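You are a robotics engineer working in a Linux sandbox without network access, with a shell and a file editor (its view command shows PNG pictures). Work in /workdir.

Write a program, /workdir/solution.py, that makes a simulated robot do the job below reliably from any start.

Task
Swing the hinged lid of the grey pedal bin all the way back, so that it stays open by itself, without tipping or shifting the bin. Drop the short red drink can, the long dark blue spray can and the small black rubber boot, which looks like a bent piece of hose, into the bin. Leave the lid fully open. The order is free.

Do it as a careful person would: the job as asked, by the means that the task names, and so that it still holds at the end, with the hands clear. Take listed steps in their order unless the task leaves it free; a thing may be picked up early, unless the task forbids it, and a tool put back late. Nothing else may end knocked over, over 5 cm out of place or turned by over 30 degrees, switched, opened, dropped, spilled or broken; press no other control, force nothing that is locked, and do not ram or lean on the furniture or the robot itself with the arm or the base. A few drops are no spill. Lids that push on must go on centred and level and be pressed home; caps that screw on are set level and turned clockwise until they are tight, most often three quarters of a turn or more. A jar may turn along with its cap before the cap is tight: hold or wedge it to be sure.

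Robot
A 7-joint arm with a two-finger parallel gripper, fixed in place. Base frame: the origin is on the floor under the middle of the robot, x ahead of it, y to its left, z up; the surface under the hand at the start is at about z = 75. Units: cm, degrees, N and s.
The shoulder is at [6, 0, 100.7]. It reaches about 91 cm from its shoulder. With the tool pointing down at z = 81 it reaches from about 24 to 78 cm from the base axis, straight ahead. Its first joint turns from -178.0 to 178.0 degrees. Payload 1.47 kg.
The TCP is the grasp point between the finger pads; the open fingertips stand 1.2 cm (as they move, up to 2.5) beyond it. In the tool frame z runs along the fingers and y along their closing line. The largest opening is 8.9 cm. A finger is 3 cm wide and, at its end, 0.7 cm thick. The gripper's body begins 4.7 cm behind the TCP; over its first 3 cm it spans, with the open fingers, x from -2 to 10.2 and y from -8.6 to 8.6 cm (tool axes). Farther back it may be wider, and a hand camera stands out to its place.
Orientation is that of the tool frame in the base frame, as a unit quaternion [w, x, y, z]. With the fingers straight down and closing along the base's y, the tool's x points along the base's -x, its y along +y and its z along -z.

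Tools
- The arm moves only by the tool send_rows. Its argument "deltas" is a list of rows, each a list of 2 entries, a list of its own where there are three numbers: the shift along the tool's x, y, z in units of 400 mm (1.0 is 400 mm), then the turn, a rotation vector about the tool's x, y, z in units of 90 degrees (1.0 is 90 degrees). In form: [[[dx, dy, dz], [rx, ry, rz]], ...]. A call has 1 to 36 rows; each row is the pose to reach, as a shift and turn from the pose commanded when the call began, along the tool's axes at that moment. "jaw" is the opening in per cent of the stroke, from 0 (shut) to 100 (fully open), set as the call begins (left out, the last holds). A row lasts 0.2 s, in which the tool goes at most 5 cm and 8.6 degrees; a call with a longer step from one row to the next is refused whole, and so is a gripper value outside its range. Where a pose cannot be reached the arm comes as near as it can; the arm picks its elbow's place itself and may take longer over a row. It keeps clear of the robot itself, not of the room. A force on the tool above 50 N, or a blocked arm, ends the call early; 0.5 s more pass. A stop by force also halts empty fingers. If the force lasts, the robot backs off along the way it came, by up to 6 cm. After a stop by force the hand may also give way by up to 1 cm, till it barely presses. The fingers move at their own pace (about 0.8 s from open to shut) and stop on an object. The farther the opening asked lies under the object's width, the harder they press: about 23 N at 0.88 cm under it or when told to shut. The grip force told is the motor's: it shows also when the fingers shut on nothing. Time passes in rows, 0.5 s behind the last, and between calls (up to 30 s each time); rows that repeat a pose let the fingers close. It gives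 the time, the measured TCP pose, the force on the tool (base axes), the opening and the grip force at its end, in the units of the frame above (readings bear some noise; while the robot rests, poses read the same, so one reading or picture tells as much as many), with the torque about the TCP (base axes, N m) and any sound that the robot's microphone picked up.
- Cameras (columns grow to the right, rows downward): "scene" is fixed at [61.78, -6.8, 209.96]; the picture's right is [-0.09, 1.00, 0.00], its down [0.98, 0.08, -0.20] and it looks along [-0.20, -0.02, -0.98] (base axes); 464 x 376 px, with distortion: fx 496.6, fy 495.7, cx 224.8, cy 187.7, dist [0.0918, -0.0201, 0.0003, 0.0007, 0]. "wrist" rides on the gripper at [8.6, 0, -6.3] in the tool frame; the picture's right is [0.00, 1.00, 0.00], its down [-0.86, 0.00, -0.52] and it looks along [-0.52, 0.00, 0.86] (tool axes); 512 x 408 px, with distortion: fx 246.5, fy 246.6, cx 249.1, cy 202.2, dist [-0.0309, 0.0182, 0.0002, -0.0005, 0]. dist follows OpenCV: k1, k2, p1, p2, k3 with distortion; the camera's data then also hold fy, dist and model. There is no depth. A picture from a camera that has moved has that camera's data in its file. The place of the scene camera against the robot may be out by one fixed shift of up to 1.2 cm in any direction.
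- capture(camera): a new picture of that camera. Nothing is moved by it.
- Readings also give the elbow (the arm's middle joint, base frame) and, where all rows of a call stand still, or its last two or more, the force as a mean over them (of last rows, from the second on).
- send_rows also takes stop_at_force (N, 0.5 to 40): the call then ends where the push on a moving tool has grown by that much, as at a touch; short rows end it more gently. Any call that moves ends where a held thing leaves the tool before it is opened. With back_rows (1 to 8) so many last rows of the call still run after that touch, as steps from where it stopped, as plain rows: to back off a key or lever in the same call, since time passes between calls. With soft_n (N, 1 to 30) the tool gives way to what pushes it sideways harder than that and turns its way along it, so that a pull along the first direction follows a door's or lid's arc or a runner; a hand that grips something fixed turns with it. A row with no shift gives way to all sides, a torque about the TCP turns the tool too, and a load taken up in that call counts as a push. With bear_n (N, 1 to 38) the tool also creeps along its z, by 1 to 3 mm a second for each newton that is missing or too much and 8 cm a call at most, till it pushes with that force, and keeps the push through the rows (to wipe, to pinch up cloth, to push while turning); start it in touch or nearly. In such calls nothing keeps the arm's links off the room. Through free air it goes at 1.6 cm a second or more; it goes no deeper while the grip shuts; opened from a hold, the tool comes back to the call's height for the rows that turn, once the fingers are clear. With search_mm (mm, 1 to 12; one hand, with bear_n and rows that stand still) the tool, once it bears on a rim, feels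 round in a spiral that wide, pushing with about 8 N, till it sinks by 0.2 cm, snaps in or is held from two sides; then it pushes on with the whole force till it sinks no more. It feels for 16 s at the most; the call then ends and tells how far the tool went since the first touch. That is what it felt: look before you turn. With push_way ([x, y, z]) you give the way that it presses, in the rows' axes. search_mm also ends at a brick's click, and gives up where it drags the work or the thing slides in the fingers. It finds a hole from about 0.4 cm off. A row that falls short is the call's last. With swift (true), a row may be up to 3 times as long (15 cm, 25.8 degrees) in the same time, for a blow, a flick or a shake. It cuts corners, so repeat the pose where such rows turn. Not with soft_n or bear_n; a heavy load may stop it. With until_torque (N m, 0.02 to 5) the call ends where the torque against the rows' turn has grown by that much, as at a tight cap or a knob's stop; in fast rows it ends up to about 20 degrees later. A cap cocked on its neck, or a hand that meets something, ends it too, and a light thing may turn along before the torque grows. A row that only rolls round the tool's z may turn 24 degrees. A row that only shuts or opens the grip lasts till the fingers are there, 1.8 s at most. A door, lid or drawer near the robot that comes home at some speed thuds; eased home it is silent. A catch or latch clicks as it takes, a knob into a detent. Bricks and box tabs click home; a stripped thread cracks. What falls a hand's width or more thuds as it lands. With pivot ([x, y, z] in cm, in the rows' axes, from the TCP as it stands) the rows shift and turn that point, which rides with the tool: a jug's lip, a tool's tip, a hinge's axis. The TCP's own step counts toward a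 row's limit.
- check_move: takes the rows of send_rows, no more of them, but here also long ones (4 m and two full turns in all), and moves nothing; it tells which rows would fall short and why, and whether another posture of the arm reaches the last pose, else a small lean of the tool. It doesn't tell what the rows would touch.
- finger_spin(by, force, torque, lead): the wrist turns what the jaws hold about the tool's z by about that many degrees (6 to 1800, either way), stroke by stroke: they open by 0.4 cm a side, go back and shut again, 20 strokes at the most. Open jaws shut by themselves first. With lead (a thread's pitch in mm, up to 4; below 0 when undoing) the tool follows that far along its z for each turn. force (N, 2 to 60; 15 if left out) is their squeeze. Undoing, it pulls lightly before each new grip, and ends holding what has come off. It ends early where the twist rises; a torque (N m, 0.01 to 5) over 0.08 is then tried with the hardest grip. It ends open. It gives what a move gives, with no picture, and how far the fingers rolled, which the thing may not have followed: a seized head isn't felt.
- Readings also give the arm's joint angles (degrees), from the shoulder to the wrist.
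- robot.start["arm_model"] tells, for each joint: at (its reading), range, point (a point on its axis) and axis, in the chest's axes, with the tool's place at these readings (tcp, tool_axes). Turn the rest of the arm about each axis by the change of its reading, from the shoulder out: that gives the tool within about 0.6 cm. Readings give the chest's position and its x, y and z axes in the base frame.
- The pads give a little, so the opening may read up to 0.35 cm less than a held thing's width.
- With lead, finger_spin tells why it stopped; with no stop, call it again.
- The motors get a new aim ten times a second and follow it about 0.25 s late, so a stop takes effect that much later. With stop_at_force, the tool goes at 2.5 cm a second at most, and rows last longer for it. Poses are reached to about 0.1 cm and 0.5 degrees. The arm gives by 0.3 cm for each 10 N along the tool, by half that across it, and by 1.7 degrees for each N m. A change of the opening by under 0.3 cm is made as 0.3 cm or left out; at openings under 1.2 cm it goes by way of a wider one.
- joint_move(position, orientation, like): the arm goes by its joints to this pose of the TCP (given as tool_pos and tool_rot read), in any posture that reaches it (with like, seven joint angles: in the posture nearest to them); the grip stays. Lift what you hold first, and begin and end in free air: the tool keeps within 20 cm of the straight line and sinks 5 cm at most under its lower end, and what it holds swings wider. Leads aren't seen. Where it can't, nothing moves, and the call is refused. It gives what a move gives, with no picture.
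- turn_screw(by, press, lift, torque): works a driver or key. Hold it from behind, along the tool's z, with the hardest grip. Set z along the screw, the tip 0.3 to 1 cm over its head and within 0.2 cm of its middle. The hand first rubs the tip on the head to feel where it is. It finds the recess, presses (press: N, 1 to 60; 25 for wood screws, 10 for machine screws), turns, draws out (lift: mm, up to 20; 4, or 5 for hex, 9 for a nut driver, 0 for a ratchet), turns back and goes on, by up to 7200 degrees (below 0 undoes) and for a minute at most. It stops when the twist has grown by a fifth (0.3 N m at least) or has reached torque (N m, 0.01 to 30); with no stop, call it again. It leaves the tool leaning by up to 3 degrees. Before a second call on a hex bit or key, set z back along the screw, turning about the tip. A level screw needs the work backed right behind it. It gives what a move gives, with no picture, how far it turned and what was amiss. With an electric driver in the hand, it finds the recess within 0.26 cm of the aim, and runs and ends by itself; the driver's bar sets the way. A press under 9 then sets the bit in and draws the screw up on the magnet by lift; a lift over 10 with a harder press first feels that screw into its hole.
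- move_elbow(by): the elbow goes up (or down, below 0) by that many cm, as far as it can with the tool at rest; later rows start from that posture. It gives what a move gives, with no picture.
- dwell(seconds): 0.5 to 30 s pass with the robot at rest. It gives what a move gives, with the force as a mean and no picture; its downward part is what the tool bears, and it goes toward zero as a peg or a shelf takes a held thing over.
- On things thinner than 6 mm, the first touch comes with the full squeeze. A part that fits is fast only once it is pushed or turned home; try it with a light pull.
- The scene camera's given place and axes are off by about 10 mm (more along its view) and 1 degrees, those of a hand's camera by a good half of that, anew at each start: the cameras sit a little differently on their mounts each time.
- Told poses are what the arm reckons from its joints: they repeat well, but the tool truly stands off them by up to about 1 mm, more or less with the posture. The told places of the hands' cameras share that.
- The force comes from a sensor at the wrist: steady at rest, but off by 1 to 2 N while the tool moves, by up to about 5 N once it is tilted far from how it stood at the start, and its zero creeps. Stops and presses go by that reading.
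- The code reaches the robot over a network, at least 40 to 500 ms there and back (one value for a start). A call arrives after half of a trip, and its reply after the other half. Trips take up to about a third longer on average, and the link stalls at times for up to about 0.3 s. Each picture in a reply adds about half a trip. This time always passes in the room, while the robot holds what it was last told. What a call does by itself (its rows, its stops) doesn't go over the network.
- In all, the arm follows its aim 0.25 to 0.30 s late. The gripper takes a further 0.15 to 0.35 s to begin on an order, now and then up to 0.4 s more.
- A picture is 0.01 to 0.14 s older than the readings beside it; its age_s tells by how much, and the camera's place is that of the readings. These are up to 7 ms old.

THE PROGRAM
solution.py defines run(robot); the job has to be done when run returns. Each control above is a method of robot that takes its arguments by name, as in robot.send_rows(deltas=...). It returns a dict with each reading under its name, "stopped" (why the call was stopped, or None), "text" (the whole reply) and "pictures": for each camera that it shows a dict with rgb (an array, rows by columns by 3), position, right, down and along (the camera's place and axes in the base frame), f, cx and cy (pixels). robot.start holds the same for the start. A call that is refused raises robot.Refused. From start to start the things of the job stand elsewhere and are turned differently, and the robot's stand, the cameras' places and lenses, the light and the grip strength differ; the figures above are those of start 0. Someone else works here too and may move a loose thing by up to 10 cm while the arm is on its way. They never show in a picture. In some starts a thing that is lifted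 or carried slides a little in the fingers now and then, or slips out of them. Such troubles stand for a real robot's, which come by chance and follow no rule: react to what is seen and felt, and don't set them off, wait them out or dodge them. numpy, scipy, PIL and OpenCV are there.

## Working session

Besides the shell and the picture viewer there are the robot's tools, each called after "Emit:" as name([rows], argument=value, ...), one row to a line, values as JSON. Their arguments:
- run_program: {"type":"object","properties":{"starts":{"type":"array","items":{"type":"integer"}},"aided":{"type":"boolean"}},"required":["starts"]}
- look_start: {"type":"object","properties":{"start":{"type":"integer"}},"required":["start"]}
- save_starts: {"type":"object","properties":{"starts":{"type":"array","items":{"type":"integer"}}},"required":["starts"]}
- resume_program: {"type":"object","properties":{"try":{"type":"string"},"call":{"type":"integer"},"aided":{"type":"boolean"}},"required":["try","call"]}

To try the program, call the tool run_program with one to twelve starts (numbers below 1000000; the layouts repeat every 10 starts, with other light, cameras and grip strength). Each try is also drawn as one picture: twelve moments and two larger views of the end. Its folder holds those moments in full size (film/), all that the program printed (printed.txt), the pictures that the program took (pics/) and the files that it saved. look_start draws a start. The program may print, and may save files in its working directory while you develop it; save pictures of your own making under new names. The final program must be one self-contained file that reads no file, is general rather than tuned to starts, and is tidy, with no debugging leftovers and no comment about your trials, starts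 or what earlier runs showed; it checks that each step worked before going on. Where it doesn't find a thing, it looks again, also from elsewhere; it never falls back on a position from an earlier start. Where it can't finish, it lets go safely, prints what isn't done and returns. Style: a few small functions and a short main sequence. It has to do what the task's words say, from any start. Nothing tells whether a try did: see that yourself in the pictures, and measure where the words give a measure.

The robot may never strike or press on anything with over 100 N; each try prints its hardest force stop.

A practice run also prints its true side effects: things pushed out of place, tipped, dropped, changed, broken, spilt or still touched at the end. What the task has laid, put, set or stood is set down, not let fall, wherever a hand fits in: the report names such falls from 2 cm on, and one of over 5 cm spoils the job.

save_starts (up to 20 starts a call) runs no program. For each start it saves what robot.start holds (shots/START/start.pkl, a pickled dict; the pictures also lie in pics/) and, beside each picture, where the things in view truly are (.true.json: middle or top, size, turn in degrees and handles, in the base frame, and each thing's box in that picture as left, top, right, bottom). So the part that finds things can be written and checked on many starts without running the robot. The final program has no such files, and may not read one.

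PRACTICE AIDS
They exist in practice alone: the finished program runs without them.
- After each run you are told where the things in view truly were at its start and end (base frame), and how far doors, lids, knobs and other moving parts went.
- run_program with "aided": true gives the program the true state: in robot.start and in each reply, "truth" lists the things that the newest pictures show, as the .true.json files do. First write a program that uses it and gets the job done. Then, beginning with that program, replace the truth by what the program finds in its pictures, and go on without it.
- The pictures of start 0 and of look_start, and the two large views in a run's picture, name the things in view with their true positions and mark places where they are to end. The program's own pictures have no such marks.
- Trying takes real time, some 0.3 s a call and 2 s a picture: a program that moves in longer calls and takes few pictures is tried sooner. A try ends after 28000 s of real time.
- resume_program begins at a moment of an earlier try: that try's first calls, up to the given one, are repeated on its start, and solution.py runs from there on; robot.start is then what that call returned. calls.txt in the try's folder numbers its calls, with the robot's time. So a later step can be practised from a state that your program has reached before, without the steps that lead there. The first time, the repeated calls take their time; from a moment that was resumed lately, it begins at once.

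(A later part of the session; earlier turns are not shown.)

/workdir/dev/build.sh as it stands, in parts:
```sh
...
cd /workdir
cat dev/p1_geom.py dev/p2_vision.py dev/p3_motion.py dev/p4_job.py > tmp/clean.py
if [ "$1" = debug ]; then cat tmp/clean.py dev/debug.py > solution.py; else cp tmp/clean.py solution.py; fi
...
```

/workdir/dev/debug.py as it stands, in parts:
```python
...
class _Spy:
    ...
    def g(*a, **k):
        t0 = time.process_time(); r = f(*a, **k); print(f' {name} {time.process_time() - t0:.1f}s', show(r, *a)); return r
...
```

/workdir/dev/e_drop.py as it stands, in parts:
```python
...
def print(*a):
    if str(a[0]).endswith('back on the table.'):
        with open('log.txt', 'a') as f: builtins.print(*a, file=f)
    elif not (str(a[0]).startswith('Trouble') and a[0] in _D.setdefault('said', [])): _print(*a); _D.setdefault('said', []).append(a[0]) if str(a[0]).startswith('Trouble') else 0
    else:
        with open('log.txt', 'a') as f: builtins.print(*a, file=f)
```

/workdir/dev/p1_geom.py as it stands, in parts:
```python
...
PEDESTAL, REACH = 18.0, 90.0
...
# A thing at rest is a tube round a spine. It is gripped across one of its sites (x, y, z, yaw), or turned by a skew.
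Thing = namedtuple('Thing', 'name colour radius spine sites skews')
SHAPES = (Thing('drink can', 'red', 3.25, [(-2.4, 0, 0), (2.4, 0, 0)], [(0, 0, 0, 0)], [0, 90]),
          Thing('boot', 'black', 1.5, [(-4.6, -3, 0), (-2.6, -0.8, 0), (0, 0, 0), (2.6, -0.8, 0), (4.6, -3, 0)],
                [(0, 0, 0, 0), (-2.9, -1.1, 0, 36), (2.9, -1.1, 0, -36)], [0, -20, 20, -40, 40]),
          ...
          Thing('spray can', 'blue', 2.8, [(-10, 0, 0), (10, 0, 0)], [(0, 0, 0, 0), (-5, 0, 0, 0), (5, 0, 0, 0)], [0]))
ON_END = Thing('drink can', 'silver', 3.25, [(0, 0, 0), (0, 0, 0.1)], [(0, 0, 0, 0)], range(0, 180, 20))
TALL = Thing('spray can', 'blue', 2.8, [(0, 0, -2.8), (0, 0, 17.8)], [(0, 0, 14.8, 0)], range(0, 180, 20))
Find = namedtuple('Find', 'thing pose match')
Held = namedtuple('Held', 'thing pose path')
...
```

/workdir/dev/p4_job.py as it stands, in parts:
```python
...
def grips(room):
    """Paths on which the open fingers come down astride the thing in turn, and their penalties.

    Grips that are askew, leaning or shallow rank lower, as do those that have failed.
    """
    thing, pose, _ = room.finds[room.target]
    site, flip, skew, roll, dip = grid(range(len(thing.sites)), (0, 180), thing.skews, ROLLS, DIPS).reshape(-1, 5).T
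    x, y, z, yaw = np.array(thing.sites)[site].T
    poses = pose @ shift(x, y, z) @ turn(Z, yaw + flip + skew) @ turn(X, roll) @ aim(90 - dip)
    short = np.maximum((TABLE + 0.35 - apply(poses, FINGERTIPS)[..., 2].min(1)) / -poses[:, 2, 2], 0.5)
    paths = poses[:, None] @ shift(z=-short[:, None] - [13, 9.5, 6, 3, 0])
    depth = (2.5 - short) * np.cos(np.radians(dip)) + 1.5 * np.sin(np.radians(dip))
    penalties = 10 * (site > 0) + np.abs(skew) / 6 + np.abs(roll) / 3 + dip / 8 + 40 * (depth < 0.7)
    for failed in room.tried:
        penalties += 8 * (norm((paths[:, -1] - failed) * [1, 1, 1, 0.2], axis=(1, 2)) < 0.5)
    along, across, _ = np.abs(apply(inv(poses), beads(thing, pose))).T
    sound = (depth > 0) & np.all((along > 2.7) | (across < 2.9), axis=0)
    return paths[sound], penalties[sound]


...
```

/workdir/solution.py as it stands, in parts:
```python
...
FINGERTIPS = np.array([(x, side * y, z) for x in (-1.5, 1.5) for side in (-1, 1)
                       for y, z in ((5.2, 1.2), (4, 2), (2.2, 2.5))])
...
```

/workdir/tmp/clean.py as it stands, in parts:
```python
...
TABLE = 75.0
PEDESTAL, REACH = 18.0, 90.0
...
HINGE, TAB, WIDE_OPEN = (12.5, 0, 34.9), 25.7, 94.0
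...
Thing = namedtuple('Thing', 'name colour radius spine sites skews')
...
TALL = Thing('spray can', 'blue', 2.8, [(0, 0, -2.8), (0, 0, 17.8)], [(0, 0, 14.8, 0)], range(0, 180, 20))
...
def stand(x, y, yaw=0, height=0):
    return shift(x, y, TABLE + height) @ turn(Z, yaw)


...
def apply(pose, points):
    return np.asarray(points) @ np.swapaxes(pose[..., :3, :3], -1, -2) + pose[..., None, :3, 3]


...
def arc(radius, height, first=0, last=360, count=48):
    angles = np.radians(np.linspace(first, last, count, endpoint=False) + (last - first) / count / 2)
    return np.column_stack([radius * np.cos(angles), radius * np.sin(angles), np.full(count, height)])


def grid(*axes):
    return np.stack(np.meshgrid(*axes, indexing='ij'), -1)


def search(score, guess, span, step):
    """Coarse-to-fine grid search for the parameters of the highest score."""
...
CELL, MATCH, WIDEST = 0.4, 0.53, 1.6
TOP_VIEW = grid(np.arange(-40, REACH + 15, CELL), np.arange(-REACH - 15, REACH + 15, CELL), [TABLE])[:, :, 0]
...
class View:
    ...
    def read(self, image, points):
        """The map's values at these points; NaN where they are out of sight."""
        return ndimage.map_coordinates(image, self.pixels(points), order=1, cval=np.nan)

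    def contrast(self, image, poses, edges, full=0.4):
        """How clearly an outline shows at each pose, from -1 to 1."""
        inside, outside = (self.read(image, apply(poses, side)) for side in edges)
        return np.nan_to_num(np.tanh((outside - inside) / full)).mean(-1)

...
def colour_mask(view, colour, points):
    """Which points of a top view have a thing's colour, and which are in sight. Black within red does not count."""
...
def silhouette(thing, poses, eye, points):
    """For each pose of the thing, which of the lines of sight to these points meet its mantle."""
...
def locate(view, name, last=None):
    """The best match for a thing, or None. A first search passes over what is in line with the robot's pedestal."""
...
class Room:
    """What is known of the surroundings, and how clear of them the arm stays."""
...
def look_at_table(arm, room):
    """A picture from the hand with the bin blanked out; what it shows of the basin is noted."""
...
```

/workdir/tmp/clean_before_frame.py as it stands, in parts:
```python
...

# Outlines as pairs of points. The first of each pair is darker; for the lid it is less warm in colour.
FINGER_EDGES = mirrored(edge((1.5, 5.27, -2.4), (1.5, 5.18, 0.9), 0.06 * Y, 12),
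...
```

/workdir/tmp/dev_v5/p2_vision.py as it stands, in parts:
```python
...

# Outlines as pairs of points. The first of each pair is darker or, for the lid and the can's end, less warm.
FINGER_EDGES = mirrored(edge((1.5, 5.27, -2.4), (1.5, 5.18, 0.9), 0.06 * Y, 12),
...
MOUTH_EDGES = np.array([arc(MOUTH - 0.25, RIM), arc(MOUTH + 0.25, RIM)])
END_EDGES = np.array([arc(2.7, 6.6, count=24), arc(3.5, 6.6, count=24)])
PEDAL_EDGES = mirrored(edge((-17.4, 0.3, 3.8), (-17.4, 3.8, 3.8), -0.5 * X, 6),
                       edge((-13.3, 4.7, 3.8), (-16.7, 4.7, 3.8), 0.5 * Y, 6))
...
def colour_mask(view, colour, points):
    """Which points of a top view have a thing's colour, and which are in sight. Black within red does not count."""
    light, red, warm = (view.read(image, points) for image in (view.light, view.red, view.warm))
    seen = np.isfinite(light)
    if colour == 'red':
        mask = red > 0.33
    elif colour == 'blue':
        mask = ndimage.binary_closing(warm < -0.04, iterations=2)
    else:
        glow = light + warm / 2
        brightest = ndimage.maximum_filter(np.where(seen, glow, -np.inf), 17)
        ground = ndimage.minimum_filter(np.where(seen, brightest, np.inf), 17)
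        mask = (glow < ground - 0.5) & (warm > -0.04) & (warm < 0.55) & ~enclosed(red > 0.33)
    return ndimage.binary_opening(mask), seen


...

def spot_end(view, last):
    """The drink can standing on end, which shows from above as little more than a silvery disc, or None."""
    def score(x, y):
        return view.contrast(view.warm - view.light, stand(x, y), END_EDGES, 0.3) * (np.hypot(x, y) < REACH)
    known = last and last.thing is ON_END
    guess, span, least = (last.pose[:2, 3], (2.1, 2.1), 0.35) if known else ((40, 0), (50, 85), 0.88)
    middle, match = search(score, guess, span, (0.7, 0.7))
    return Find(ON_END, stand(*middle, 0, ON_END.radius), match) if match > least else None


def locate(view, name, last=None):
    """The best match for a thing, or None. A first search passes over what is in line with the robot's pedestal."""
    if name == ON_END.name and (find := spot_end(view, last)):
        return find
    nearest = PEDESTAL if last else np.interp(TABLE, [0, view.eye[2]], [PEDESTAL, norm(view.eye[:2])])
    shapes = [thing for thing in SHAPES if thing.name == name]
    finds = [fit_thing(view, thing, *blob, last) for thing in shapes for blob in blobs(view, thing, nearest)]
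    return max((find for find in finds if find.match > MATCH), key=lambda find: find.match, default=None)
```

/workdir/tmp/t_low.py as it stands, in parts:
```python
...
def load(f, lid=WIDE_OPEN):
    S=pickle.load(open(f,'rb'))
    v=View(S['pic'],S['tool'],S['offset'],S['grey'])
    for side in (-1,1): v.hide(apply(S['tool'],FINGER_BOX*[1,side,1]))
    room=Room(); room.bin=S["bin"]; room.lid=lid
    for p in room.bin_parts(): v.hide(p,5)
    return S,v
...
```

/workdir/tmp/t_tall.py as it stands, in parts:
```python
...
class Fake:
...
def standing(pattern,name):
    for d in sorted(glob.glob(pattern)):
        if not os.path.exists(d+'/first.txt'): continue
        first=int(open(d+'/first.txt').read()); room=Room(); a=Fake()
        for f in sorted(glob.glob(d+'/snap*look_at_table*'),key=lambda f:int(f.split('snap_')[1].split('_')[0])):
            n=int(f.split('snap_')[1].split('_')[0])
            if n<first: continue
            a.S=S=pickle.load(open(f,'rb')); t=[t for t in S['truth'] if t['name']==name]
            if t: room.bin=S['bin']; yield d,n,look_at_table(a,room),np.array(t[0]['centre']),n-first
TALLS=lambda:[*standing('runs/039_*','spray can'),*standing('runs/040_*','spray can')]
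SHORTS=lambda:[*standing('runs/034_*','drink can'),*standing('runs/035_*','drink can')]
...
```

View /workdir/tmp/v.png

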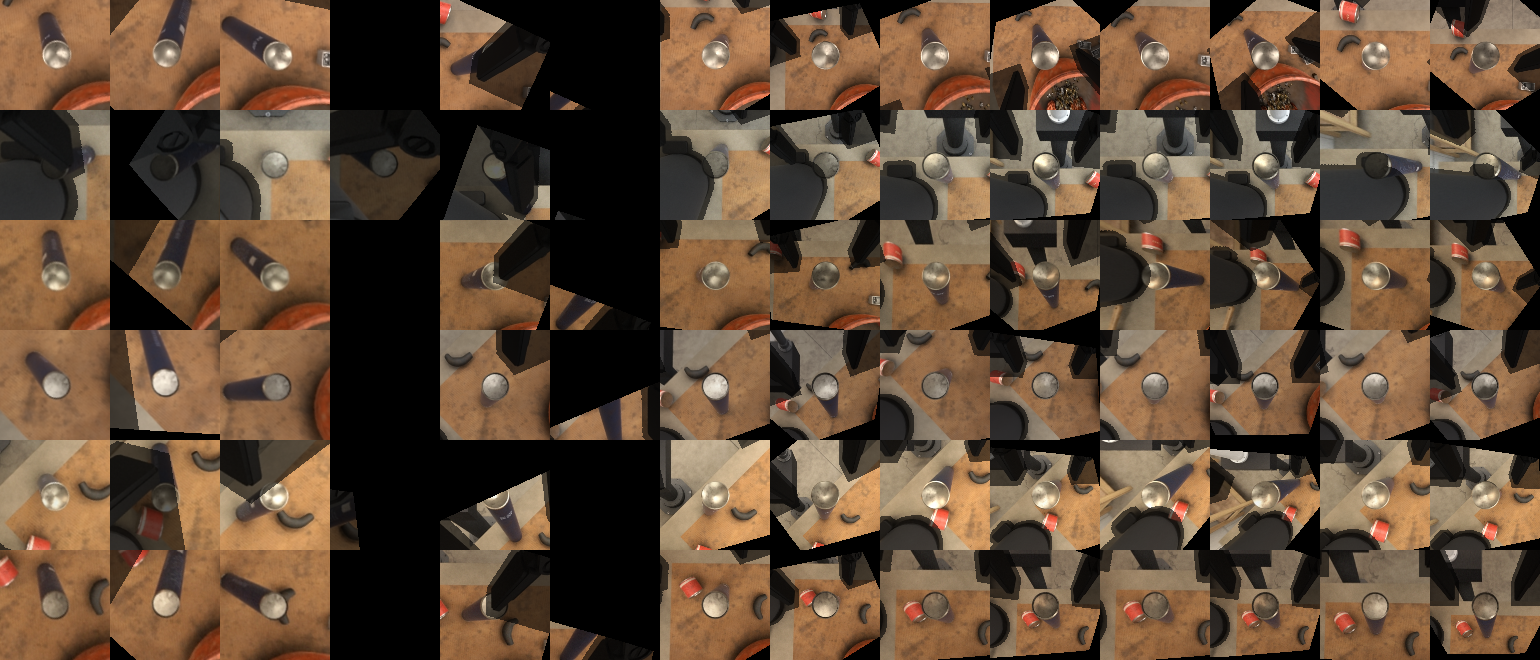

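```bash
cd /workdir; cat > tmp/t_tall2.py <<'EOF'
__name__='x'; exec(open('tmp/t_tall.py').read())
T=TALLS(); S_=SHORTS()
def ring(v,x,y,r,h,kind):
    P=stand(x,y)
    def rd(im,rad,first=0): return v.read(im,apply(P,arc(rad,h,first,first+360,24)))
    if kind=='signed': im=v.warm-v.light; return np.nan_to_num(np.tanh((rd(im,r+0.25)-rd(im,r-0.55))/0.3)).mean(-1)
    if kind=='abs':
        d=np.sqrt((rd(v.light,r+0.25)-rd(v.light,r-0.25))**2+4*(rd(v.warm,r+0.25)-rd(v.warm,r-0.25))**2)
        return np.nan_to_num(np.tanh(d/0.3)).mean(-1)
    if kind=='abs3':
        L=np.array([rd(v.light,r+d) for d in (-0.4,-0.15,0.25)]); W=np.array([rd(v.warm,r+d) for d in (-0.4,-0.15,0.25)])
        return np.nan_to_num(np.tanh((np.ptp(L,axis=0)+np.ptp(W,axis=0))/0.3)).mean(-1)
    if kind=='align':
        im=v.light-v.warm; a=np.degrees(0.2/r)
        rad=np.abs(rd(im,r+0.2)-rd(im,r-0.2)); tan=np.abs(rd(im,r,a)-rd(im,r,-a))
        return np.nan_to_num((rad-tan)/(rad+tan+0.05)).mean(-1)
for kind in ('signed','abs','abs3','align'):
  for name,items,r,h in (('tall',T,2.8,20.6),('short',S_,3.25,6.6)):
    pos=[];neg=[]
    for d,n,v,c,k in items:
        if k<6 or np.isfinite(v.read(v.light,np.r_[c[:2],TABLE]+arc(r+.3,h))).mean()<0.5: continue
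        sc=lambda x,y: ring(v,x,y,r,h,kind)
        p,m=search(sc,c[:2]+(0.4,-0.3),(2.1,2.1),(0.35,0.35)); pos.append((m,norm(p-c[:2]),d[-2:],k))
        for off in ((8,0),(0,8),(0,-8),(-8,0)): neg.append(search(sc,c[:2]+off,(2.1,2.1),(0.35,0.35))[1])
    pos.sort()
    print(kind,name,len(pos),'low',[(round(float(m),2),round(float(e),1),d,n) for m,e,d,n in pos[:4]],'median',round(pos[len(pos)//2][0],2),'err',np.percentile([p[1] for p in pos],[50,90,100]).round(1),'neg',np.percentile(neg,[50,90,99,100]).round(2))
EOF
python3 tmp/t_tall2.py
cat > tmp/t_tall3.py <<'EOF'
__name__='x'; exec(open('tmp/t_tall.py').read())
E=np.array([arc(2.25,20.6,count=24),arc(3.05,20.6,count=24)])
for d,n,v,c,k in TALLS():
    if k>=6: continue
    vis=np.isfinite(v.read(v.light,np.r_[c[:2],TABLE]+arc(3.1,20.6))).mean()
    P=TOP_VIEW+2.8*Z; mask,seen=colour_mask(v,'blue',P); near=seen&(norm(P[...,:2]-c[:2],axis=-1)<45)
    hits=silhouette(TALL,stand(np.array([c[0]]),c[1],0,2.8),v.eye,P[near])[0]
    if hits.sum()<20 and vis<0.3: continue
    p,m=search(lambda x,y:v.contrast(v.warm-v.light,stand(x,y),E,0.3)*(np.hypot(x,y)<REACH),(40,0),(50,85),(0.7,0.7))
    f=locate(v,'spray can'); g=locate(v,'drink can'); b=locate(v,'boot')
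    L=v.read(v.light,P[near][hits]); W=v.read(v.warm,P[near][hits]); R=v.read(v.red,P[near][hits])
    print(d[-2:],k,'vis %.1f disc %.2f err %.1f'%(vis,m,norm(p-c[:2])),'mantle',hits.sum(),'blue %.2f'%mask[near][hits].mean() if hits.any() else '', 'L',np.median(L).round(2),'W',np.percentile(W,[10,50,90]).round(2) if hits.any() else '','lying',f and round(float(f.match),2),'drink',g and g.thing.colour,'boot',b and round(norm(b.pose[:2,3]-c[:2])))
EOF
python3 tmp/t_tall3.py 2>&1 | grep -v Warn
```

```text
signed tall 47 low [(0.26, 0.7, '22', 6), (0.32, 2.2, '20', 13), (0.34, 1.2, '29', 7), (0.42, 2.8, '29', 10)] median 0.71 err [0.4 1.6 2.8] neg [0.27 0.42 0.57 0.66]
signed short 54 low [(0.61, 0.6, '22', 7), (0.77, 0.6, '22', 13), (0.77, 0.6, '22', 11), (0.79, 0.2, '25', 7)] median 0.99 err [0.2 0.5 0.6] neg [0.22 0.35 0.61 0.81]
abs tall 47 low [(0.56, 0.2, '22', 13), (0.62, 0.2, '22', 6), (0.68, 0.2, '29', 10), (0.69, 0.1, '22', 7)] median 0.97 err [0.2 0.3 0.5] neg [0.44 0.59 0.8  0.89]
abs short 54 low [(0.81, 0.6, '22', 12), (0.87, 0.5, '22', 6), (0.88, 0.0, '22', 10), (0.89, 0.1, '22', 8)] median 1.0 err [0.2 0.4 0.6] neg [0.4  0.55 0.74 0.83]
abs3 tall 47 low [(0.57, 0.5, '22', 13), (0.62, 0.2, '22', 6), (0.7, 0.2, '22', 7), (0.73, 0.6, '25', 10)] median 0.98 err [0.2 0.3 0.6] neg [0.48 0.66 0.84 0.98]
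abs3 short 54 low [(0.91, 0.2, '25', 13), (0.91, 0.1, '22', 10), (0.92, 0.3, '22', 8), (0.95, 0.2, '22', 9)] median 1.0 err [0.1 0.4 0.5] neg [0.45 0.61 0.84 0.89]
align tall 47 low [(0.34, 0.3, '22', 13), (0.35, 0.1, '22', 6), (0.46, 0.3, '29', 12), (0.47, 0.3, '25', 10)] median 0.63 err [0.2 0.3 0.4] neg [0.2  0.27 0.32 0.35]
align short 54 low [(0.51, 0.3, '22', 11), (0.51, 0.1, '22', 9), (0.52, 0.3, '21', 9), (0.6, 0.4, '22', 8)] median 0.8 err [0.1 0.3 0.5] neg [0.19 0.27 0.33 0.39]
20 0 vis 1.0 disc 0.95 err 0.4 mantle 342 blue 0.00 L -0.98 W [0.06 0.18 0.54] lying None drink red boot 13
20 1 vis 1.0 disc 0.93 err 0.7 mantle 581 blue 0.33 L -1.06 W [-0.12  0.03  0.35] lying None drink red boot None
20 2 vis 1.0 disc 0.91 err 0.4 mantle 599 blue 0.06 L -1.11 W [-0.03  0.08  0.49] lying None drink red boot 13
20 4 vis 0.0 disc 0.62 err 23.6 mantle 326 blue 0.05 L -0.99 W [-0.    0.14  0.51] lying None drink None boot 13
20 5 vis 0.0 disc 0.36 err 27.3 mantle 320 blue 0.49 L -1.34 W [-0.15 -0.02  0.46] lying None drink None boot 2
22 0 vis 0.0 disc 0.80 err 52.8 mantle 122 blue 0.10 L -0.8 W [-0.04  0.08  0.28] lying None drink red boot 34
22 2 vis 1.0 disc 0.63 err 41.3 mantle 11 blue 0.00 L -0.47 W [0.19 0.21 0.23] lying None drink None boot 39
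22 5 vis 0.0 disc 0.40 err 15.7 mantle 117 blue 0.50 L -0.89 W [-0.2  -0.06  0.33] lying None drink None boot 33
25 0 vis 1.0 disc 0.83 err 1.0 mantle 376 blue 0.00 L -0.8 W [0.02 0.18 0.51] lying None drink red boot 27
25 1 vis 1.0 disc 0.80 err 28.4 mantle 725 blue 0.47 L -1.14 W [-0.16 -0.03  0.44] lying None drink None boot 28
25 2 vis 1.0 disc 0.92 err 0.3 mantle 487 blue 0.00 L -0.99 W [0.07 0.15 0.52] lying None drink red boot 26
25 4 vis 0.6 disc 0.61 err 20.2 mantle 334 blue 0.00 L -0.91 W [0.13 0.25 0.43] lying None drink None boot 3
25 5 vis 0.0 disc 0.45 err 24.8 mantle 592 blue 0.44 L -1.33 W [-0.15 -0.01  0.32] lying None drink None boot 3
28 0 vis 1.0 disc 0.98 err 0.1 mantle 324 blue 0.00 L -0.96 W [0.07 0.22 0.53] lying None drink silver boot 18
28 1 vis 1.0 disc 1.00 err 0.7 mantle 640 blue 0.36 L -0.95 W [-0.16  0.    0.39] lying None drink silver boot 18
28 2 vis 1.0 disc 0.96 err 0.4 mantle 474 blue 0.00 L -1.14 W [0.02 0.15 0.54] lying None drink red boot 17
28 4 vis 1.0 disc 0.92 err 0.3 mantle 127 blue 0.00 L -0.8 W [0.28 0.36 0.49] lying None drink None boot None
28 5 vis 0.0 disc 0.67 err 27.4 mantle 683 blue 0.56 L -1.21 W [-0.17 -0.05  0.3 ] lying None drink None boot 2
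29 0 vis 1.0 disc 0.81 err 36.1 mantle 114 blue 0.00 L -0.65 W [0.09 0.16 0.27] lying None drink red boot 14
29 1 vis 0.3 disc 0.79 err 32.8 mantle 119 blue 0.12 L -0.89 W [-0.07  0.23  0.44] lying None drink None boot 14
29 2 vis 0.7 disc 0.63 err 33.9 mantle 278 blue 0.00 L -0.93 W [0.08 0.17 0.39] lying None drink red boot 59
29 4 vis 0.5 disc 0.68 err 8.7 mantle 637 blue 0.23 L -1.11 W [-0.08  0.05  0.24] lying None drink red boot 15
29 5 vis 0.0 disc 0.43 err 38.5 mantle 69 blue 0.20 L -1.37 W [-0.09  0.13  0.6 ] lying None drink None boot 15
36 0 vis 1.0 disc 0.90 err 0.3 mantle 347 blue 0.00 L -0.98 W [0.11 0.23 0.5 ] lying None drink red boot 15
36 1 vis 1.0 disc 1.00 err 0.5 mantle 619 blue 0.21 L -1.01 W [-0.08  0.08  0.43] lying None drink silver boot 15
36 2 vis 1.0 disc 0.99 err 0.4 mantle 550 blue 0.00 L -1.2 W [0.04 0.19 0.47] lying None drink silver boot None
36 4 vis 0.5 disc 0.54 err 19.2 mantle 324 blue 0.00 L -1.02 W [0.16 0.29 0.46] lying None drink red boot 16
36 5 vis 0.0 disc 0.41 err 25.6 mantle 568 blue 0.35 L -1.33 W [-0.12  0.01  0.36] lying None drink red boot None
```

```bash
cd /workdir; cat > tmp/t_tall4.py <<'EOF'
import time
__name__='x'; exec(open('tmp/t_tall.py').read())
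SHORT=Thing('drink can','red',3.25,[(0,0,-3.25),(0,0,3.35)],[(0,0,0,0)],[0])
def roundness(view,thing,eps=0.03):
    height=thing.radius+thing.spine[-1][2]
    along,across=np.gradient(view.read(view.light-view.warm,TOP_VIEW+height*Z))
    edges=np.nan_to_num((along+1j*across)**2/(along**2+across**2+eps**2))
    offsets=grid(*[np.arange(-10,11)*CELL]*2)@[1,1j]
    ring=np.exp(-((np.abs(offsets)-thing.radius)/0.25)**2)
    kernel=ring*np.exp(2j*np.angle(offsets))/ring.sum()
    return cv2.filter2D(edges.real,-1,kernel.real)+cv2.filter2D(edges.imag,-1,kernel.imag)
def mantle(view,thing,p):
    P=TOP_VIEW.reshape(-1,3); P=P[norm(P[:,:2]-p,axis=1)<30]
    P=P[silhouette(thing,stand(p[:1],p[1],0,thing.radius),view.eye,P)[0]]
    L,R=view.read(view.light,P),view.read(view.red,P)
    return len(P),int(np.sum(R>0.33)),int(np.sum((L<-0.6)&(R<0.33)))
INREACH=norm(TOP_VIEW[...,:2],axis=-1)<REACH
def best(v,thing,where=INREACH):
    m=roundness(v,thing)*where; i=np.unravel_index(m.argmax(),m.shape); return TOP_VIEW[i][:2],m.max()
if sys.argv[1]=='pos':
  for name,items,thing,other in (('tall',TALLS(),TALL,SHORT),('short',SHORTS(),SHORT,TALL)):
    pos=[];neg=[];h=thing.radius+thing.spine[-1][2]
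    for d,n,v,c,k in items:
        vis=np.isfinite(v.read(v.light,np.r_[c[:2],TABLE]+arc(thing.radius+.3,h))).mean()
        if vis<0.5: continue
        if k<6:
            t0=time.time(); p,m=best(v,thing); dt=time.time()-t0; q,o=best(v,other)
            print(name,d[-2:],k,'vis %.1f m %.2f err %.1f'%(vis,m,norm(p-c[:2])),mantle(v,thing,p),'| other %.2f'%o,mantle(v,other,q))
        else:
            p,m=best(v,thing,norm(TOP_VIEW[...,:2]-c[:2]-(0.4,-0.3),axis=-1)<3); pos.append((m,norm(p-c[:2]),d[-2:],k))
            for off in ((8,0),(0,8),(0,-8),(-8,0)): neg.append(best(v,thing,norm(TOP_VIEW[...,:2]-c[:2]-off,axis=-1)<3)[1])
    pos.sort()
    print(name,len(pos),'dt',round(dt,2),'low',[(round(float(m),2),round(float(e),1),d,n) for m,e,d,n in pos[:6]],'median',round(pos[len(pos)//2][0],2),'err',np.percentile([p[1] for p in pos],[50,90,100]).round(1),'neg',np.percentile(neg,[50,90,99,100]).round(2))
else:
    R={'t':[],'s':[]}
    for d in sys.argv[2:]:
        room=Room(); room.lid=WIDE_OPEN; a=Fake()
        for f in sorted(glob.glob(d+'/snap*look_at_table*'),key=lambda f:int(f.split('snap_')[1].split('_')[0]))[:20]:
            a.S=S=pickle.load(open(f,'rb')); room.bin=S['bin']; v=look_at_table(a,room)
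            for key,thing in (('t',TALL),('s',SHORT)):
                p,m=best(v,thing); R[key].append((round(float(m),2),f[5:].split('_wrist')[0].replace('/snap','').replace('start',''),p.round().tolist(),mantle(v,thing,p) if m>0.5 else ''))
    for key,r in R.items():
        r.sort(key=lambda r:-r[0]); print(key,len(r),np.percentile([x[0] for x in r],[50,90,99]))
        for x in r[:12]: print(x)
EOF
python3 tmp/t_tall4.py pos; ls -d runs/*/snap_05* | cut -d/ -f2 | cut -d_ -f1 | uniq -c | tr '\n' ' '
```

```text
tall 20 0 vis 1.0 m 0.86 err 0.3 (371, 0, 339) | other 0.58 (77, 0, 77)
tall 20 1 vis 1.0 m 0.84 err 0.3 (629, 0, 565) | other 0.80 (213, 0, 135)
tall 20 2 vis 1.0 m 0.84 err 0.5 (668, 0, 623) | other 0.73 (220, 0, 146)
tall 22 2 vis 1.0 m 0.69 err 18.1 (236, 0, 236) | other 0.82 (8, 0, 0)
tall 25 0 vis 1.0 m 0.87 err 0.2 (408, 0, 333) | other 0.70 (143, 0, 43)
tall 25 1 vis 1.0 m 0.82 err 0.2 (795, 0, 741) | other 0.76 (266, 0, 208)
tall 25 2 vis 1.0 m 0.85 err 0.4 (535, 0, 480) | other 0.78 (179, 0, 100)
tall 25 4 vis 0.6 m 0.36 err 0.4 (366, 0, 324) | other 0.37 (189, 2, 129)
tall 28 0 vis 1.0 m 0.90 err 0.2 (355, 0, 338) | other 0.95 (119, 0, 89)
tall 28 1 vis 1.0 m 0.82 err 0.6 (684, 0, 619) | other 0.94 (226, 0, 198)
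tall 28 2 vis 1.0 m 0.74 err 0.6 (524, 0, 497) | other 0.91 (180, 0, 145)
tall 28 4 vis 1.0 m 0.71 err 0.2 (141, 0, 132) | other 0.59 (52, 0, 20)
tall 29 0 vis 1.0 m 0.82 err 0.2 (128, 0, 86) | other 0.68 (50, 0, 0)
tall 29 2 vis 0.7 m 0.55 err 0.2 (358, 0, 261) | other 0.57 (276, 0, 0)
tall 29 4 vis 0.5 m 0.45 err 31.9 (802, 281, 263) | other 0.54 (52, 0, 38)
tall 36 0 vis 1.0 m 0.72 err 0.4 (368, 0, 345) | other 0.91 (126, 0, 115)
tall 36 1 vis 1.0 m 0.85 err 0.4 (669, 0, 632) | other 0.93 (220, 0, 199)
tall 36 2 vis 1.0 m 0.78 err 0.6 (589, 0, 570) | other 0.95 (200, 0, 173)
tall 47 dt 0.06 low [(0.23, 0.6, '22', 13), (0.24, 0.4, '22', 6), (0.27, 0.5, '20', 13), (0.29, 1.8, '29', 10), (0.32, 0.5, '25', 11), (0.32, 0.2, '25', 10)] median 0.51 err [0.2 0.5 1.8] neg [0.23 0.33 0.43 0.44]
short 20 0 vis 1.0 m 0.94 err 0.5 (92, 61, 16) | other 0.84 (271, 57, 56)
short 20 1 vis 1.0 m 0.94 err 0.5 (109, 72, 9) | other 0.89 (325, 69, 29)
short 20 2 vis 0.9 m 0.82 err 0.8 (196, 131, 14) | other 0.70 (588, 137, 59)
short 21 0 vis 1.0 m 0.95 err 0.3 (140, 93, 11) | other 0.72 (401, 39, 14)
short 21 1 vis 1.0 m 0.97 err 0.3 (215, 156, 0) | other 0.72 (652, 142, 0)
short 21 2 vis 1.0 m 0.95 err 0.3 (162, 110, 30) | other 0.65 (227, 0, 227)
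short 21 4 vis 1.0 m 0.88 err 0.1 (57, 23, 12) | other 0.60 (115, 0, 0)
short 21 5 vis 0.8 m 0.67 err 0.3 (92, 61, 29) | other 0.41 (224, 0, 41)
short 22 0 vis 1.0 m 0.88 err 0.6 (74, 36, 5) | other 0.62 (229, 0, 229)
short 22 1 vis 1.0 m 0.88 err 0.3 (78, 33, 0) | other 0.67 (206, 0, 0)
short 24 0 vis 1.0 m 0.96 err 0.2 (95, 57, 2) | other 0.86 (268, 56, 46)
short 24 1 vis 0.8 m 0.73 err 0.2 (179, 107, 12) | other 0.62 (233, 0, 233)
short 24 2 vis 1.0 m 0.96 err 0.2 (90, 53, 5) | other 0.89 (257, 43, 75)
short 24 4 vis 1.0 m 0.94 err 0.2 (32, 11, 8) | other 0.56 (48, 0, 4)
short 24 5 vis 1.0 m 0.91 err 0.2 (183, 126, 20) | other 0.50 (529, 14, 110)
short 25 0 vis 1.0 m 0.94 err 0.6 (57, 18, 1) | other 0.80 (155, 10, 1)
short 25 2 vis 1.0 m 0.96 err 0.3 (67, 28, 14) | other 0.89 (181, 21, 42)
short 25 4 vis 1.0 m 0.90 err 0.3 (69, 42, 13) | other 0.57 (139, 0, 0)
short 25 5 vis 0.5 m 0.50 err 4.9 (184, 0, 65) | other 0.35 (599, 0, 26)
short 27 0 vis 1.0 m 0.97 err 0.8 (173, 122, 35) | other 0.74 (535, 114, 88)
short 27 1 vis 1.0 m 0.95 err 0.8 (256, 185, 45) | other 0.59 (634, 0, 36)
short 27 2 vis 1.0 m 0.97 err 0.0 (146, 95, 31) | other 0.67 (435, 80, 132)
short 27 4 vis 1.0 m 0.97 err 0.0 (56, 32, 8) | other 0.66 (90, 0, 10)
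short 27 5 vis 1.0 m 0.90 err 0.0 (31, 10, 8) | other 0.52 (9, 0, 0)
short 36 0 vis 1.0 m 0.95 err 0.1 (127, 84, 6) | other 0.87 (371, 81, 24)
short 36 1 vis 1.0 m 0.94 err 0.3 (216, 146, 17) | other 0.82 (649, 151, 48)
short 36 2 vis 1.0 m 0.96 err 0.1 (123, 83, 16) | other 0.92 (369, 83, 88)
short 36 4 vis 1.0 m 0.91 err 0.1 (5, 0, 0) | other 0.49 (0, 0, 0)
short 36 5 vis 1.0 m 0.93 err 0.1 (84, 58, 11) | other 0.43 (216, 0, 143)
short 54 dt 0.04 low [(0.5, 0.3, '22', 7), (0.54, 0.3, '22', 11), (0.55, 0.3, '22', 13), (0.58, 0.3, '25', 7), (0.58, 0.6, '22', 6), (0.61, 0.3, '25', 13)] median 0.77 err [0.2 0.5 1.3] neg [0.2  0.31 0.4  0.45]
      1 002       1 003       3 004       1 009       1 010      10 011      10 012      12 013      10 014      12 015       1 017       1 018      10 021       4 022       6 023       6 026      12 033       2 034       8 035      10 036       2 038       2 039       7 040 /workdir/tmp/t_tall4.py:7: RuntimeWarning: invalid value encountered in divide
  edges=np.nan_to_num((along+1j*across)**2/(along**2+across**2+eps**2))
```

```bash
cd /workdir; cat > tmp/t_tall5.py <<'EOF'
import time
__name__='x'; exec(open('tmp/t_tall.py').read())
SHORT=Thing('drink can','red',3.25,[(0,0,-3.25),(0,0,3.35)],[(0,0,0,0)],[0])
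def make(view,thing,w,count,eps):
    im=view.light-view.warm; r=thing.radius; h=r+thing.spine[-1][2]; a=np.degrees(w/r)
    probes=np.array([arc(r+w,h,count=count),arc(r-w,h,count=count),arc(r,h,a,360+a,count),arc(r,h,-a,360-a,count)])
    def score(x,y):
        o,i,l,rr=(view.read(im,apply(stand(x,y),p)) for p in probes)
        across,along=np.abs(o-i),np.abs(l-rr)
        return np.nan_to_num((across-along)/(across+along+eps)).mean(-1)*(np.hypot(x,y)<REACH)
    return score
T=TALLS(); S_=SHORTS()
for w,count,eps,step in ((0.3,16,0.05,0.7),(0.3,24,0.05,0.6),(0.2,24,0.05,0.5),(0.4,24,0.05,0.7)):
  print('w',w,count,eps,step)
  for name,items,thing in (('tall',T,TALL),('short',S_,SHORT)):
    pos=[];neg=[];far=[];h=thing.radius+thing.spine[-1][2]
    for d,n,v,c,k in items:
        vis=np.isfinite(v.read(v.light,np.r_[c[:2],TABLE]+arc(thing.radius+.3,h))).mean()
        if vis<0.5: continue
        sc=make(v,thing,w,count,eps)
        if k<6:
            if vis<0.9 or name=='short' and k>1: continue
            t0=time.time(); p,m=search(sc,(40,0),(50,85),(step,step)); dt=time.time()-t0
            far.append(('%.2f' if norm(p-c[:2])<1.2 else 'X%.2f')%m)
        else:
            p,m=search(sc,c[:2]+(0.4,-0.3),(2.1,2.1),(step,step)); pos.append((m,norm(p-c[:2]),d[-2:],k))
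            for off in ((8,0),(0,8),(0,-8),(-8,0)): neg.append(search(sc,c[:2]+off,(2.1,2.1),(step,step))[1])
    pos.sort()
    print(' ',name,'dt',round(dt,2),' '.join(far)); print('    low',[(round(float(m),2),round(float(e),1)) for m,e,d,n in pos[:6]],'median',round(pos[len(pos)//2][0],2),'err',np.percentile([p[1] for p in pos],[50,90,100]).round(1),'neg',np.percentile(neg,[50,90,99,100]).round(2))
EOF
python3 tmp/t_tall5.py
```

```text
w 0.3 16 0.05 0.7
  tall dt 0.41 0.70 0.74 0.70 X0.61 0.70 0.71 0.75 0.78 0.80 0.68 0.67 0.65 0.62 0.78 X0.64
    low [(0.3, 0.2), (0.32, 1.8), (0.34, 0.6), (0.4, 0.2), (0.41, 0.4), (0.41, 0.2)] median 0.62 err [0.2 0.4 1.8] neg [0.23 0.33 0.42 0.47]
  short dt 0.48 0.77 0.78 0.84 0.85 0.75 0.77 0.85 0.77 0.85 0.85 0.82 0.81
    low [(0.5, 0.2), (0.53, 0.6), (0.57, 0.3), (0.61, 0.7), (0.64, 0.1), (0.67, 0.1)] median 0.77 err [0.2 0.3 0.7] neg [0.22 0.32 0.4  0.46]
w 0.3 24 0.05 0.6
  tall dt 0.53 0.71 0.75 0.68 X0.54 0.71 0.72 0.73 0.79 0.78 0.70 0.69 0.64 0.59 0.76 0.75
    low [(0.2, 0.8), (0.23, 1.9), (0.32, 0.5), (0.38, 0.5), (0.43, 0.3), (0.45, 0.2)] median 0.6 err [0.2 0.4 1.9] neg [0.2  0.3  0.36 0.4 ]
  short dt 0.69 0.80 0.80 0.84 0.84 0.75 0.76 0.82 0.74 0.85 0.86 0.77 0.81
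    low [(0.53, 0.1), (0.54, 0.4), (0.58, 0.1), (0.59, 0.2), (0.64, 0.2), (0.64, 0.1)] median 0.76 err [0.2 0.3 0.4] neg [0.2  0.28 0.35 0.38]
w 0.2 24 0.05 0.5
  tall dt 0.71 0.69 0.75 0.68 X0.52 0.70 0.70 0.72 0.76 0.74 0.66 0.66 0.64 0.58 0.73 0.71
    low [(0.33, 0.5), (0.37, 0.5), (0.44, 0.5), (0.47, 0.3), (0.49, 0.2), (0.5, 0.2)] median 0.62 err [0.2 0.3 0.5] neg [0.19 0.27 0.36 0.37]
  short dt 0.87 0.80 0.78 0.83 0.83 0.73 0.72 0.80 0.74 0.83 0.85 0.76 0.79
    low [(0.5, 0.3), (0.51, 0.8), (0.56, 0.9), (0.6, 0.5), (0.6, 0.1), (0.6, 0.3)] median 0.79 err [0.2 0.3 0.9] neg [0.19 0.25 0.33 0.39]
w 0.4 24 0.05 0.7
  tall dt 0.51 0.71 0.74 0.67 X0.56 0.70 0.70 0.71 0.82 0.80 0.72 0.71 0.61 0.61 0.78 X0.57
    low [(0.24, 1.7), (0.25, 0.9), (0.27, 1.6), (0.3, 0.5), (0.32, 0.5), (0.34, 0.4)] median 0.56 err [0.2 0.5 1.7] neg [0.23 0.32 0.4  0.44]
  short dt 0.49 0.81 0.80 0.84 0.85 0.76 0.78 0.83 0.74 0.86 0.87 0.79 0.81
    low [(0.55, 0.4), (0.58, 0.2), (0.58, 0.1), (0.62, 0.8), (0.63, 0.2), (0.63, 0.2)] median 0.77 err [0.2 0.3 0.8] neg [0.21 0.3  0.35 0.37]
```

```bash
cd /workdir; python3 - <<'EOF'
p='dev/p1_geom.py'; s=open(p).read()
old=s[s.index("ON_END = Thing("):s.index("Find = namedtuple")]
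new='''# A can that stands on end, and the height of its top.
ON_END = {'drink can': (Thing('drink can', 'red', 3.25, [(0, 0, -2.4), (0, 0, 2.4)], [(0, 0, 0, 0)], ANY_WAY), 6.6),
          'spray can': (Thing('spray can', 'dark', 2.8, [(0, 0, -2), (0, 0, 17)], [(0, 0, 14.8, 0)], ANY_WAY), 20.6)}
'''
s=s.replace(old,new).replace("Thing = namedtuple('Thing', 'name colour radius spine sites skews')\n","Thing = namedtuple('Thing', 'name colour radius spine sites skews')\nANY_WAY = range(0, 180, 20)\n")
open(p,'w').write(s)

p='dev/p2_vision.py'; s=open(p).read()
s=s.replace("The first of each pair is darker or, for the lid and the can's end, less warm.","The first of each pair is darker; for the lid it is less warm in colour.")
s=s.replace("END_EDGES = np.array([arc(2.7, 6.6, count=24), arc(3.5, 6.6, count=24)])\n","")
s=s.replace("""        mask = ndimage.binary_closing(warm < -0.04, iterations=2)
""","""        mask = ndimage.binary_closing(warm < -0.04, iterations=2)
    elif colour == 'dark':
        mask = (light < -0.6) & (red < 0.33)
""")
old=s[s.index("def spot_end(view, last):"):s.index("    nearest = PEDESTAL if last")]
new='''def spot_end(view, thing, top, last):
    """A can standing on end, or None. It shows as a round rim, which at a new place must crown the can's mantle."""
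    image = view.light - view.warm
    probes = [arc(thing.radius + out, top, on, on + 360, 24) for out, on in ((0.2, 0), (-0.2, 0), (0, 4), (0, -4))]

    def score(x, y):
        outside, inside, ahead, behind = (view.read(image, apply(stand(x, y), points)) for points in probes)
        across, along = np.abs(outside - inside), np.abs(ahead - behind)
        return np.nan_to_num((across - along) / (across + along + 0.05)).mean(-1) * (np.hypot(x, y) < REACH)
    known = last and last.thing is thing
    guess, span, least = (last.pose[:2, 3], (2, 2), 0.35) if known else ((40, 0), (50, 85), 0.56)
    middle, match = search(score, guess, span, (0.5, 0.5))
    find = Find(thing, stand(*middle, 0, thing.radius), match)
    return find if match > least and (known or shows_mantle(view, find)) else None


def shows_mantle(view, find):
    """Whether the thing's colour shows where its mantle should be."""
    hits = silhouette(find.thing, find.pose[None], view.eye, TOP_VIEW.reshape(-1, 3))[0]
    return np.sum(colour_mask(view, find.thing.colour, TOP_VIEW)[0].ravel()[hits]) > hits.sum() / 2 + 5


def locate(view, name, last=None):
    """The best match for a thing, or None. A first search passes over what is in line with the robot's pedestal."""
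    if name in ON_END and (find := spot_end(view, *ON_END[name], last)):
        return find
'''
s=s.replace(old,new); open(p,'w').write(s)

p='dev/p4_job.py'; s=open(p).read()
s=s.replace("""    Grips that are askew, leaning or shallow rank lower, as do those that have failed.
""","""    The fingers stop short of the table and the palm short of the thing. Grips that are askew, leaning or shallow rank
    lower, as do those that have failed.
""")
s=s.replace("""    short = np.maximum((TABLE + 0.35 - apply(poses, FINGERTIPS)[..., 2].min(1)) / -poses[:, 2, 2], 0.5)
""","""    short = (TABLE + 0.35 - apply(poses, FINGERTIPS)[..., 2].min(1)) / -poses[:, 2, 2]
    short = np.maximum(short, np.interp(dip, (35, 46), (0.5, 1.7)))
""")
open(p,'w').write(s)
EOF
dev/build.sh; awk 'length>120' solution.py
cat > tmp/t_tall6.py <<'EOF'
__name__='x'; exec(open('tmp/t_tall.py').read())
for name,other,items in (('spray can','drink can',TALLS()),('drink can','spray can',SHORTS())):
    out={}; thing,top=ON_END[name]
    for d,n,v,c,k in items:
        vis=np.isfinite(v.read(v.light,np.r_[c[:2],TABLE]+arc(thing.radius+.3,top))).mean()
        f=locate(v,name,Find(thing,stand(c[0]+0.4,c[1]-0.3),1) if k>=6 else None); g=spot_end(v,*ON_END[other],None)
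        out.setdefault(d,[]).append(('-' if f is None else ('S' if f.thing is thing else 'LYING')+'%.1f'%norm(f.pose[:2,3]-c[:2]))+('' if vis==1 else '(%.1f)'%vis)+(' OTHER' if g else ''))
    for d,r in out.items(): print(d,' '.join(r))
EOF
python3 tmp/t_tall6.py; nproc
```

```text
runs/039_start20 S0.3 S0.5 S0.5 -(0.0) -(0.0) -(0.0) S0.1 S0.2 S0.1 S0.1 S0.1 S0.0 S0.2 S0.2
runs/040_start22 -(0.0) -(0.0) - -(0.0) -(0.0) -(0.0) S0.1(0.7) S0.1(0.7) S0.1 S0.1 S0.2 S0.1 LYING7.7(0.4) S0.5(0.6)
runs/040_start25 S0.3 S0.2 S0.4 -(0.0) -(0.6) -(0.0) S0.2 S0.1 S0.1 S0.1 S0.3(0.7) S0.1(0.8) S0.2 S0.2
runs/040_start28 S0.1 S0.7 S0.4 -(0.0) S0.2 -(0.0) S0.2 S0.0 S0.2 S0.0 S0.2 S0.2 S0.2 S0.2
runs/040_start29 S0.1 -(0.3) -(0.7) -(0.0) -(0.5) -(0.0) S0.2 S0.3 S0.2 S0.2 S0.2(0.8) S0.3 S0.2 S0.1
runs/040_start36 S0.2 S0.5 S0.5 -(0.0) -(0.5) -(0.0) S0.4 S0.1 S0.2 S0.1 S0.0 S0.1 S0.1 S0.1
runs/034_start20 S0.4 S0.5 S0.7(0.9) -(0.0) -(0.0) -(0.0) S0.2 S0.0 S0.1 S0.1 S0.2 S0.0 S0.1 S0.1
runs/034_start21 S0.2 S0.3 S0.4 -(0.0) - S0.3(0.8) S0.2 S0.2 S0.1 S0.2 S0.3 S0.3
runs/035_start22 - - -(0.0) -(0.0) -(0.4) -(0.0) S0.1 S0.1 S0.6 S0.7 S0.2 S0.2 S0.1 S0.1
runs/035_start24 S0.2 S0.2(0.8) S0.2 -(0.0) - S0.3 S0.1 S0.2 S0.1 S0.1 S0.0 S0.1 S0.1 S0.2
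runs/035_start25 - -(0.3) - -(0.0) S0.2 -(0.5) S0.2 S0.2 S0.1 S0.1 S0.2 S0.0 S0.2 S0.1
runs/035_start27 S0.7 S1.1 S0.1 -(0.0) - - S0.1 S0.1 S0.1 S0.1 S0.1 S0.3 S0.2 S0.2
runs/035_start36 S0.0 S0.3 S0.2 -(0.0) - S0.1 S0.0 S0.1 S0.1 S0.1 S0.2 S0.2 S0.1 S0.1
2
```

```bash
cd /workdir; cat > tmp/t_tall7.py <<'EOF'
__name__='x'; exec(open('tmp/t_tall.py').read())
LOG=[]
def shows_mantle(view, find):
    hits = silhouette(find.thing, find.pose[None], view.eye, TOP_VIEW.reshape(-1, 3))[0]
    LOG.append('%s:%.2f:%d/%d'%(find.thing.name[0],find.match,np.sum(colour_mask(view, find.thing.colour, TOP_VIEW)[0].ravel()[hits]),hits.sum())); return True
for name,other,items in (('spray can','drink can',TALLS()),('drink can','spray can',SHORTS())):
    a=[];b=[]
    for d,n,v,c,k in items:
        if k>=6: continue
        LOG.clear(); f=spot_end(v,*ON_END[name],None)
        if f: a.append(LOG[0]+('' if norm(f.pose[:2,3]-c[:2])<1.5 else 'X'))
        LOG.clear(); g=spot_end(v,*ON_END[other],None); b+=LOG
    print('true',' '.join(a)); print('other',' '.join(b))
EOF
python3 tmp/t_tall7.py
```

```text
true s:0.69:317/341 s:0.75:534/572 s:0.68:587/609 s:0.70:319/379 s:0.71:707/727 s:0.72:447/492 s:0.76:312/323 s:0.75:573/629 s:0.66:453/468 s:0.66:121/126 s:0.65:90/115 s:0.58:334/350 s:0.73:582/610 s:0.72:524/541
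other d:0.69:0/4 d:0.77:0/88 d:0.72:0/167 d:0.70:0/128 d:0.71:0/93 d:0.72:0/159 d:0.76:0/144
true d:0.78:55/68 d:0.76:66/77 d:0.66:121/140 d:0.82:79/104 d:0.82:131/154 d:0.78:92/121 d:0.73:15/42 d:0.59:48/67 d:0.71:26/53 d:0.71:22/54 d:0.79:51/68 d:0.61:96/125 d:0.80:45/65 d:0.84:0/18 d:0.79:114/129 d:0.72:5/39 d:0.76:17/42 d:0.80:33/46 d:0.82:104/126 d:0.84:151/186 d:0.81:84/105 d:0.82:18/37 d:0.79:0/22 d:0.74:77/95 d:0.78:135/151 d:0.78:74/93 d:0.80:0/1 d:0.80:50/59
other s:0.80:48/251 s:0.77:0/299 s:0.63:44/537 s:0.76:35/251 s:0.57:28/472 s:0.83:69/238 s:0.80:0/146 s:0.80:33/174 s:0.75:5/341 s:0.78:31/587 s:0.81:83/337
```

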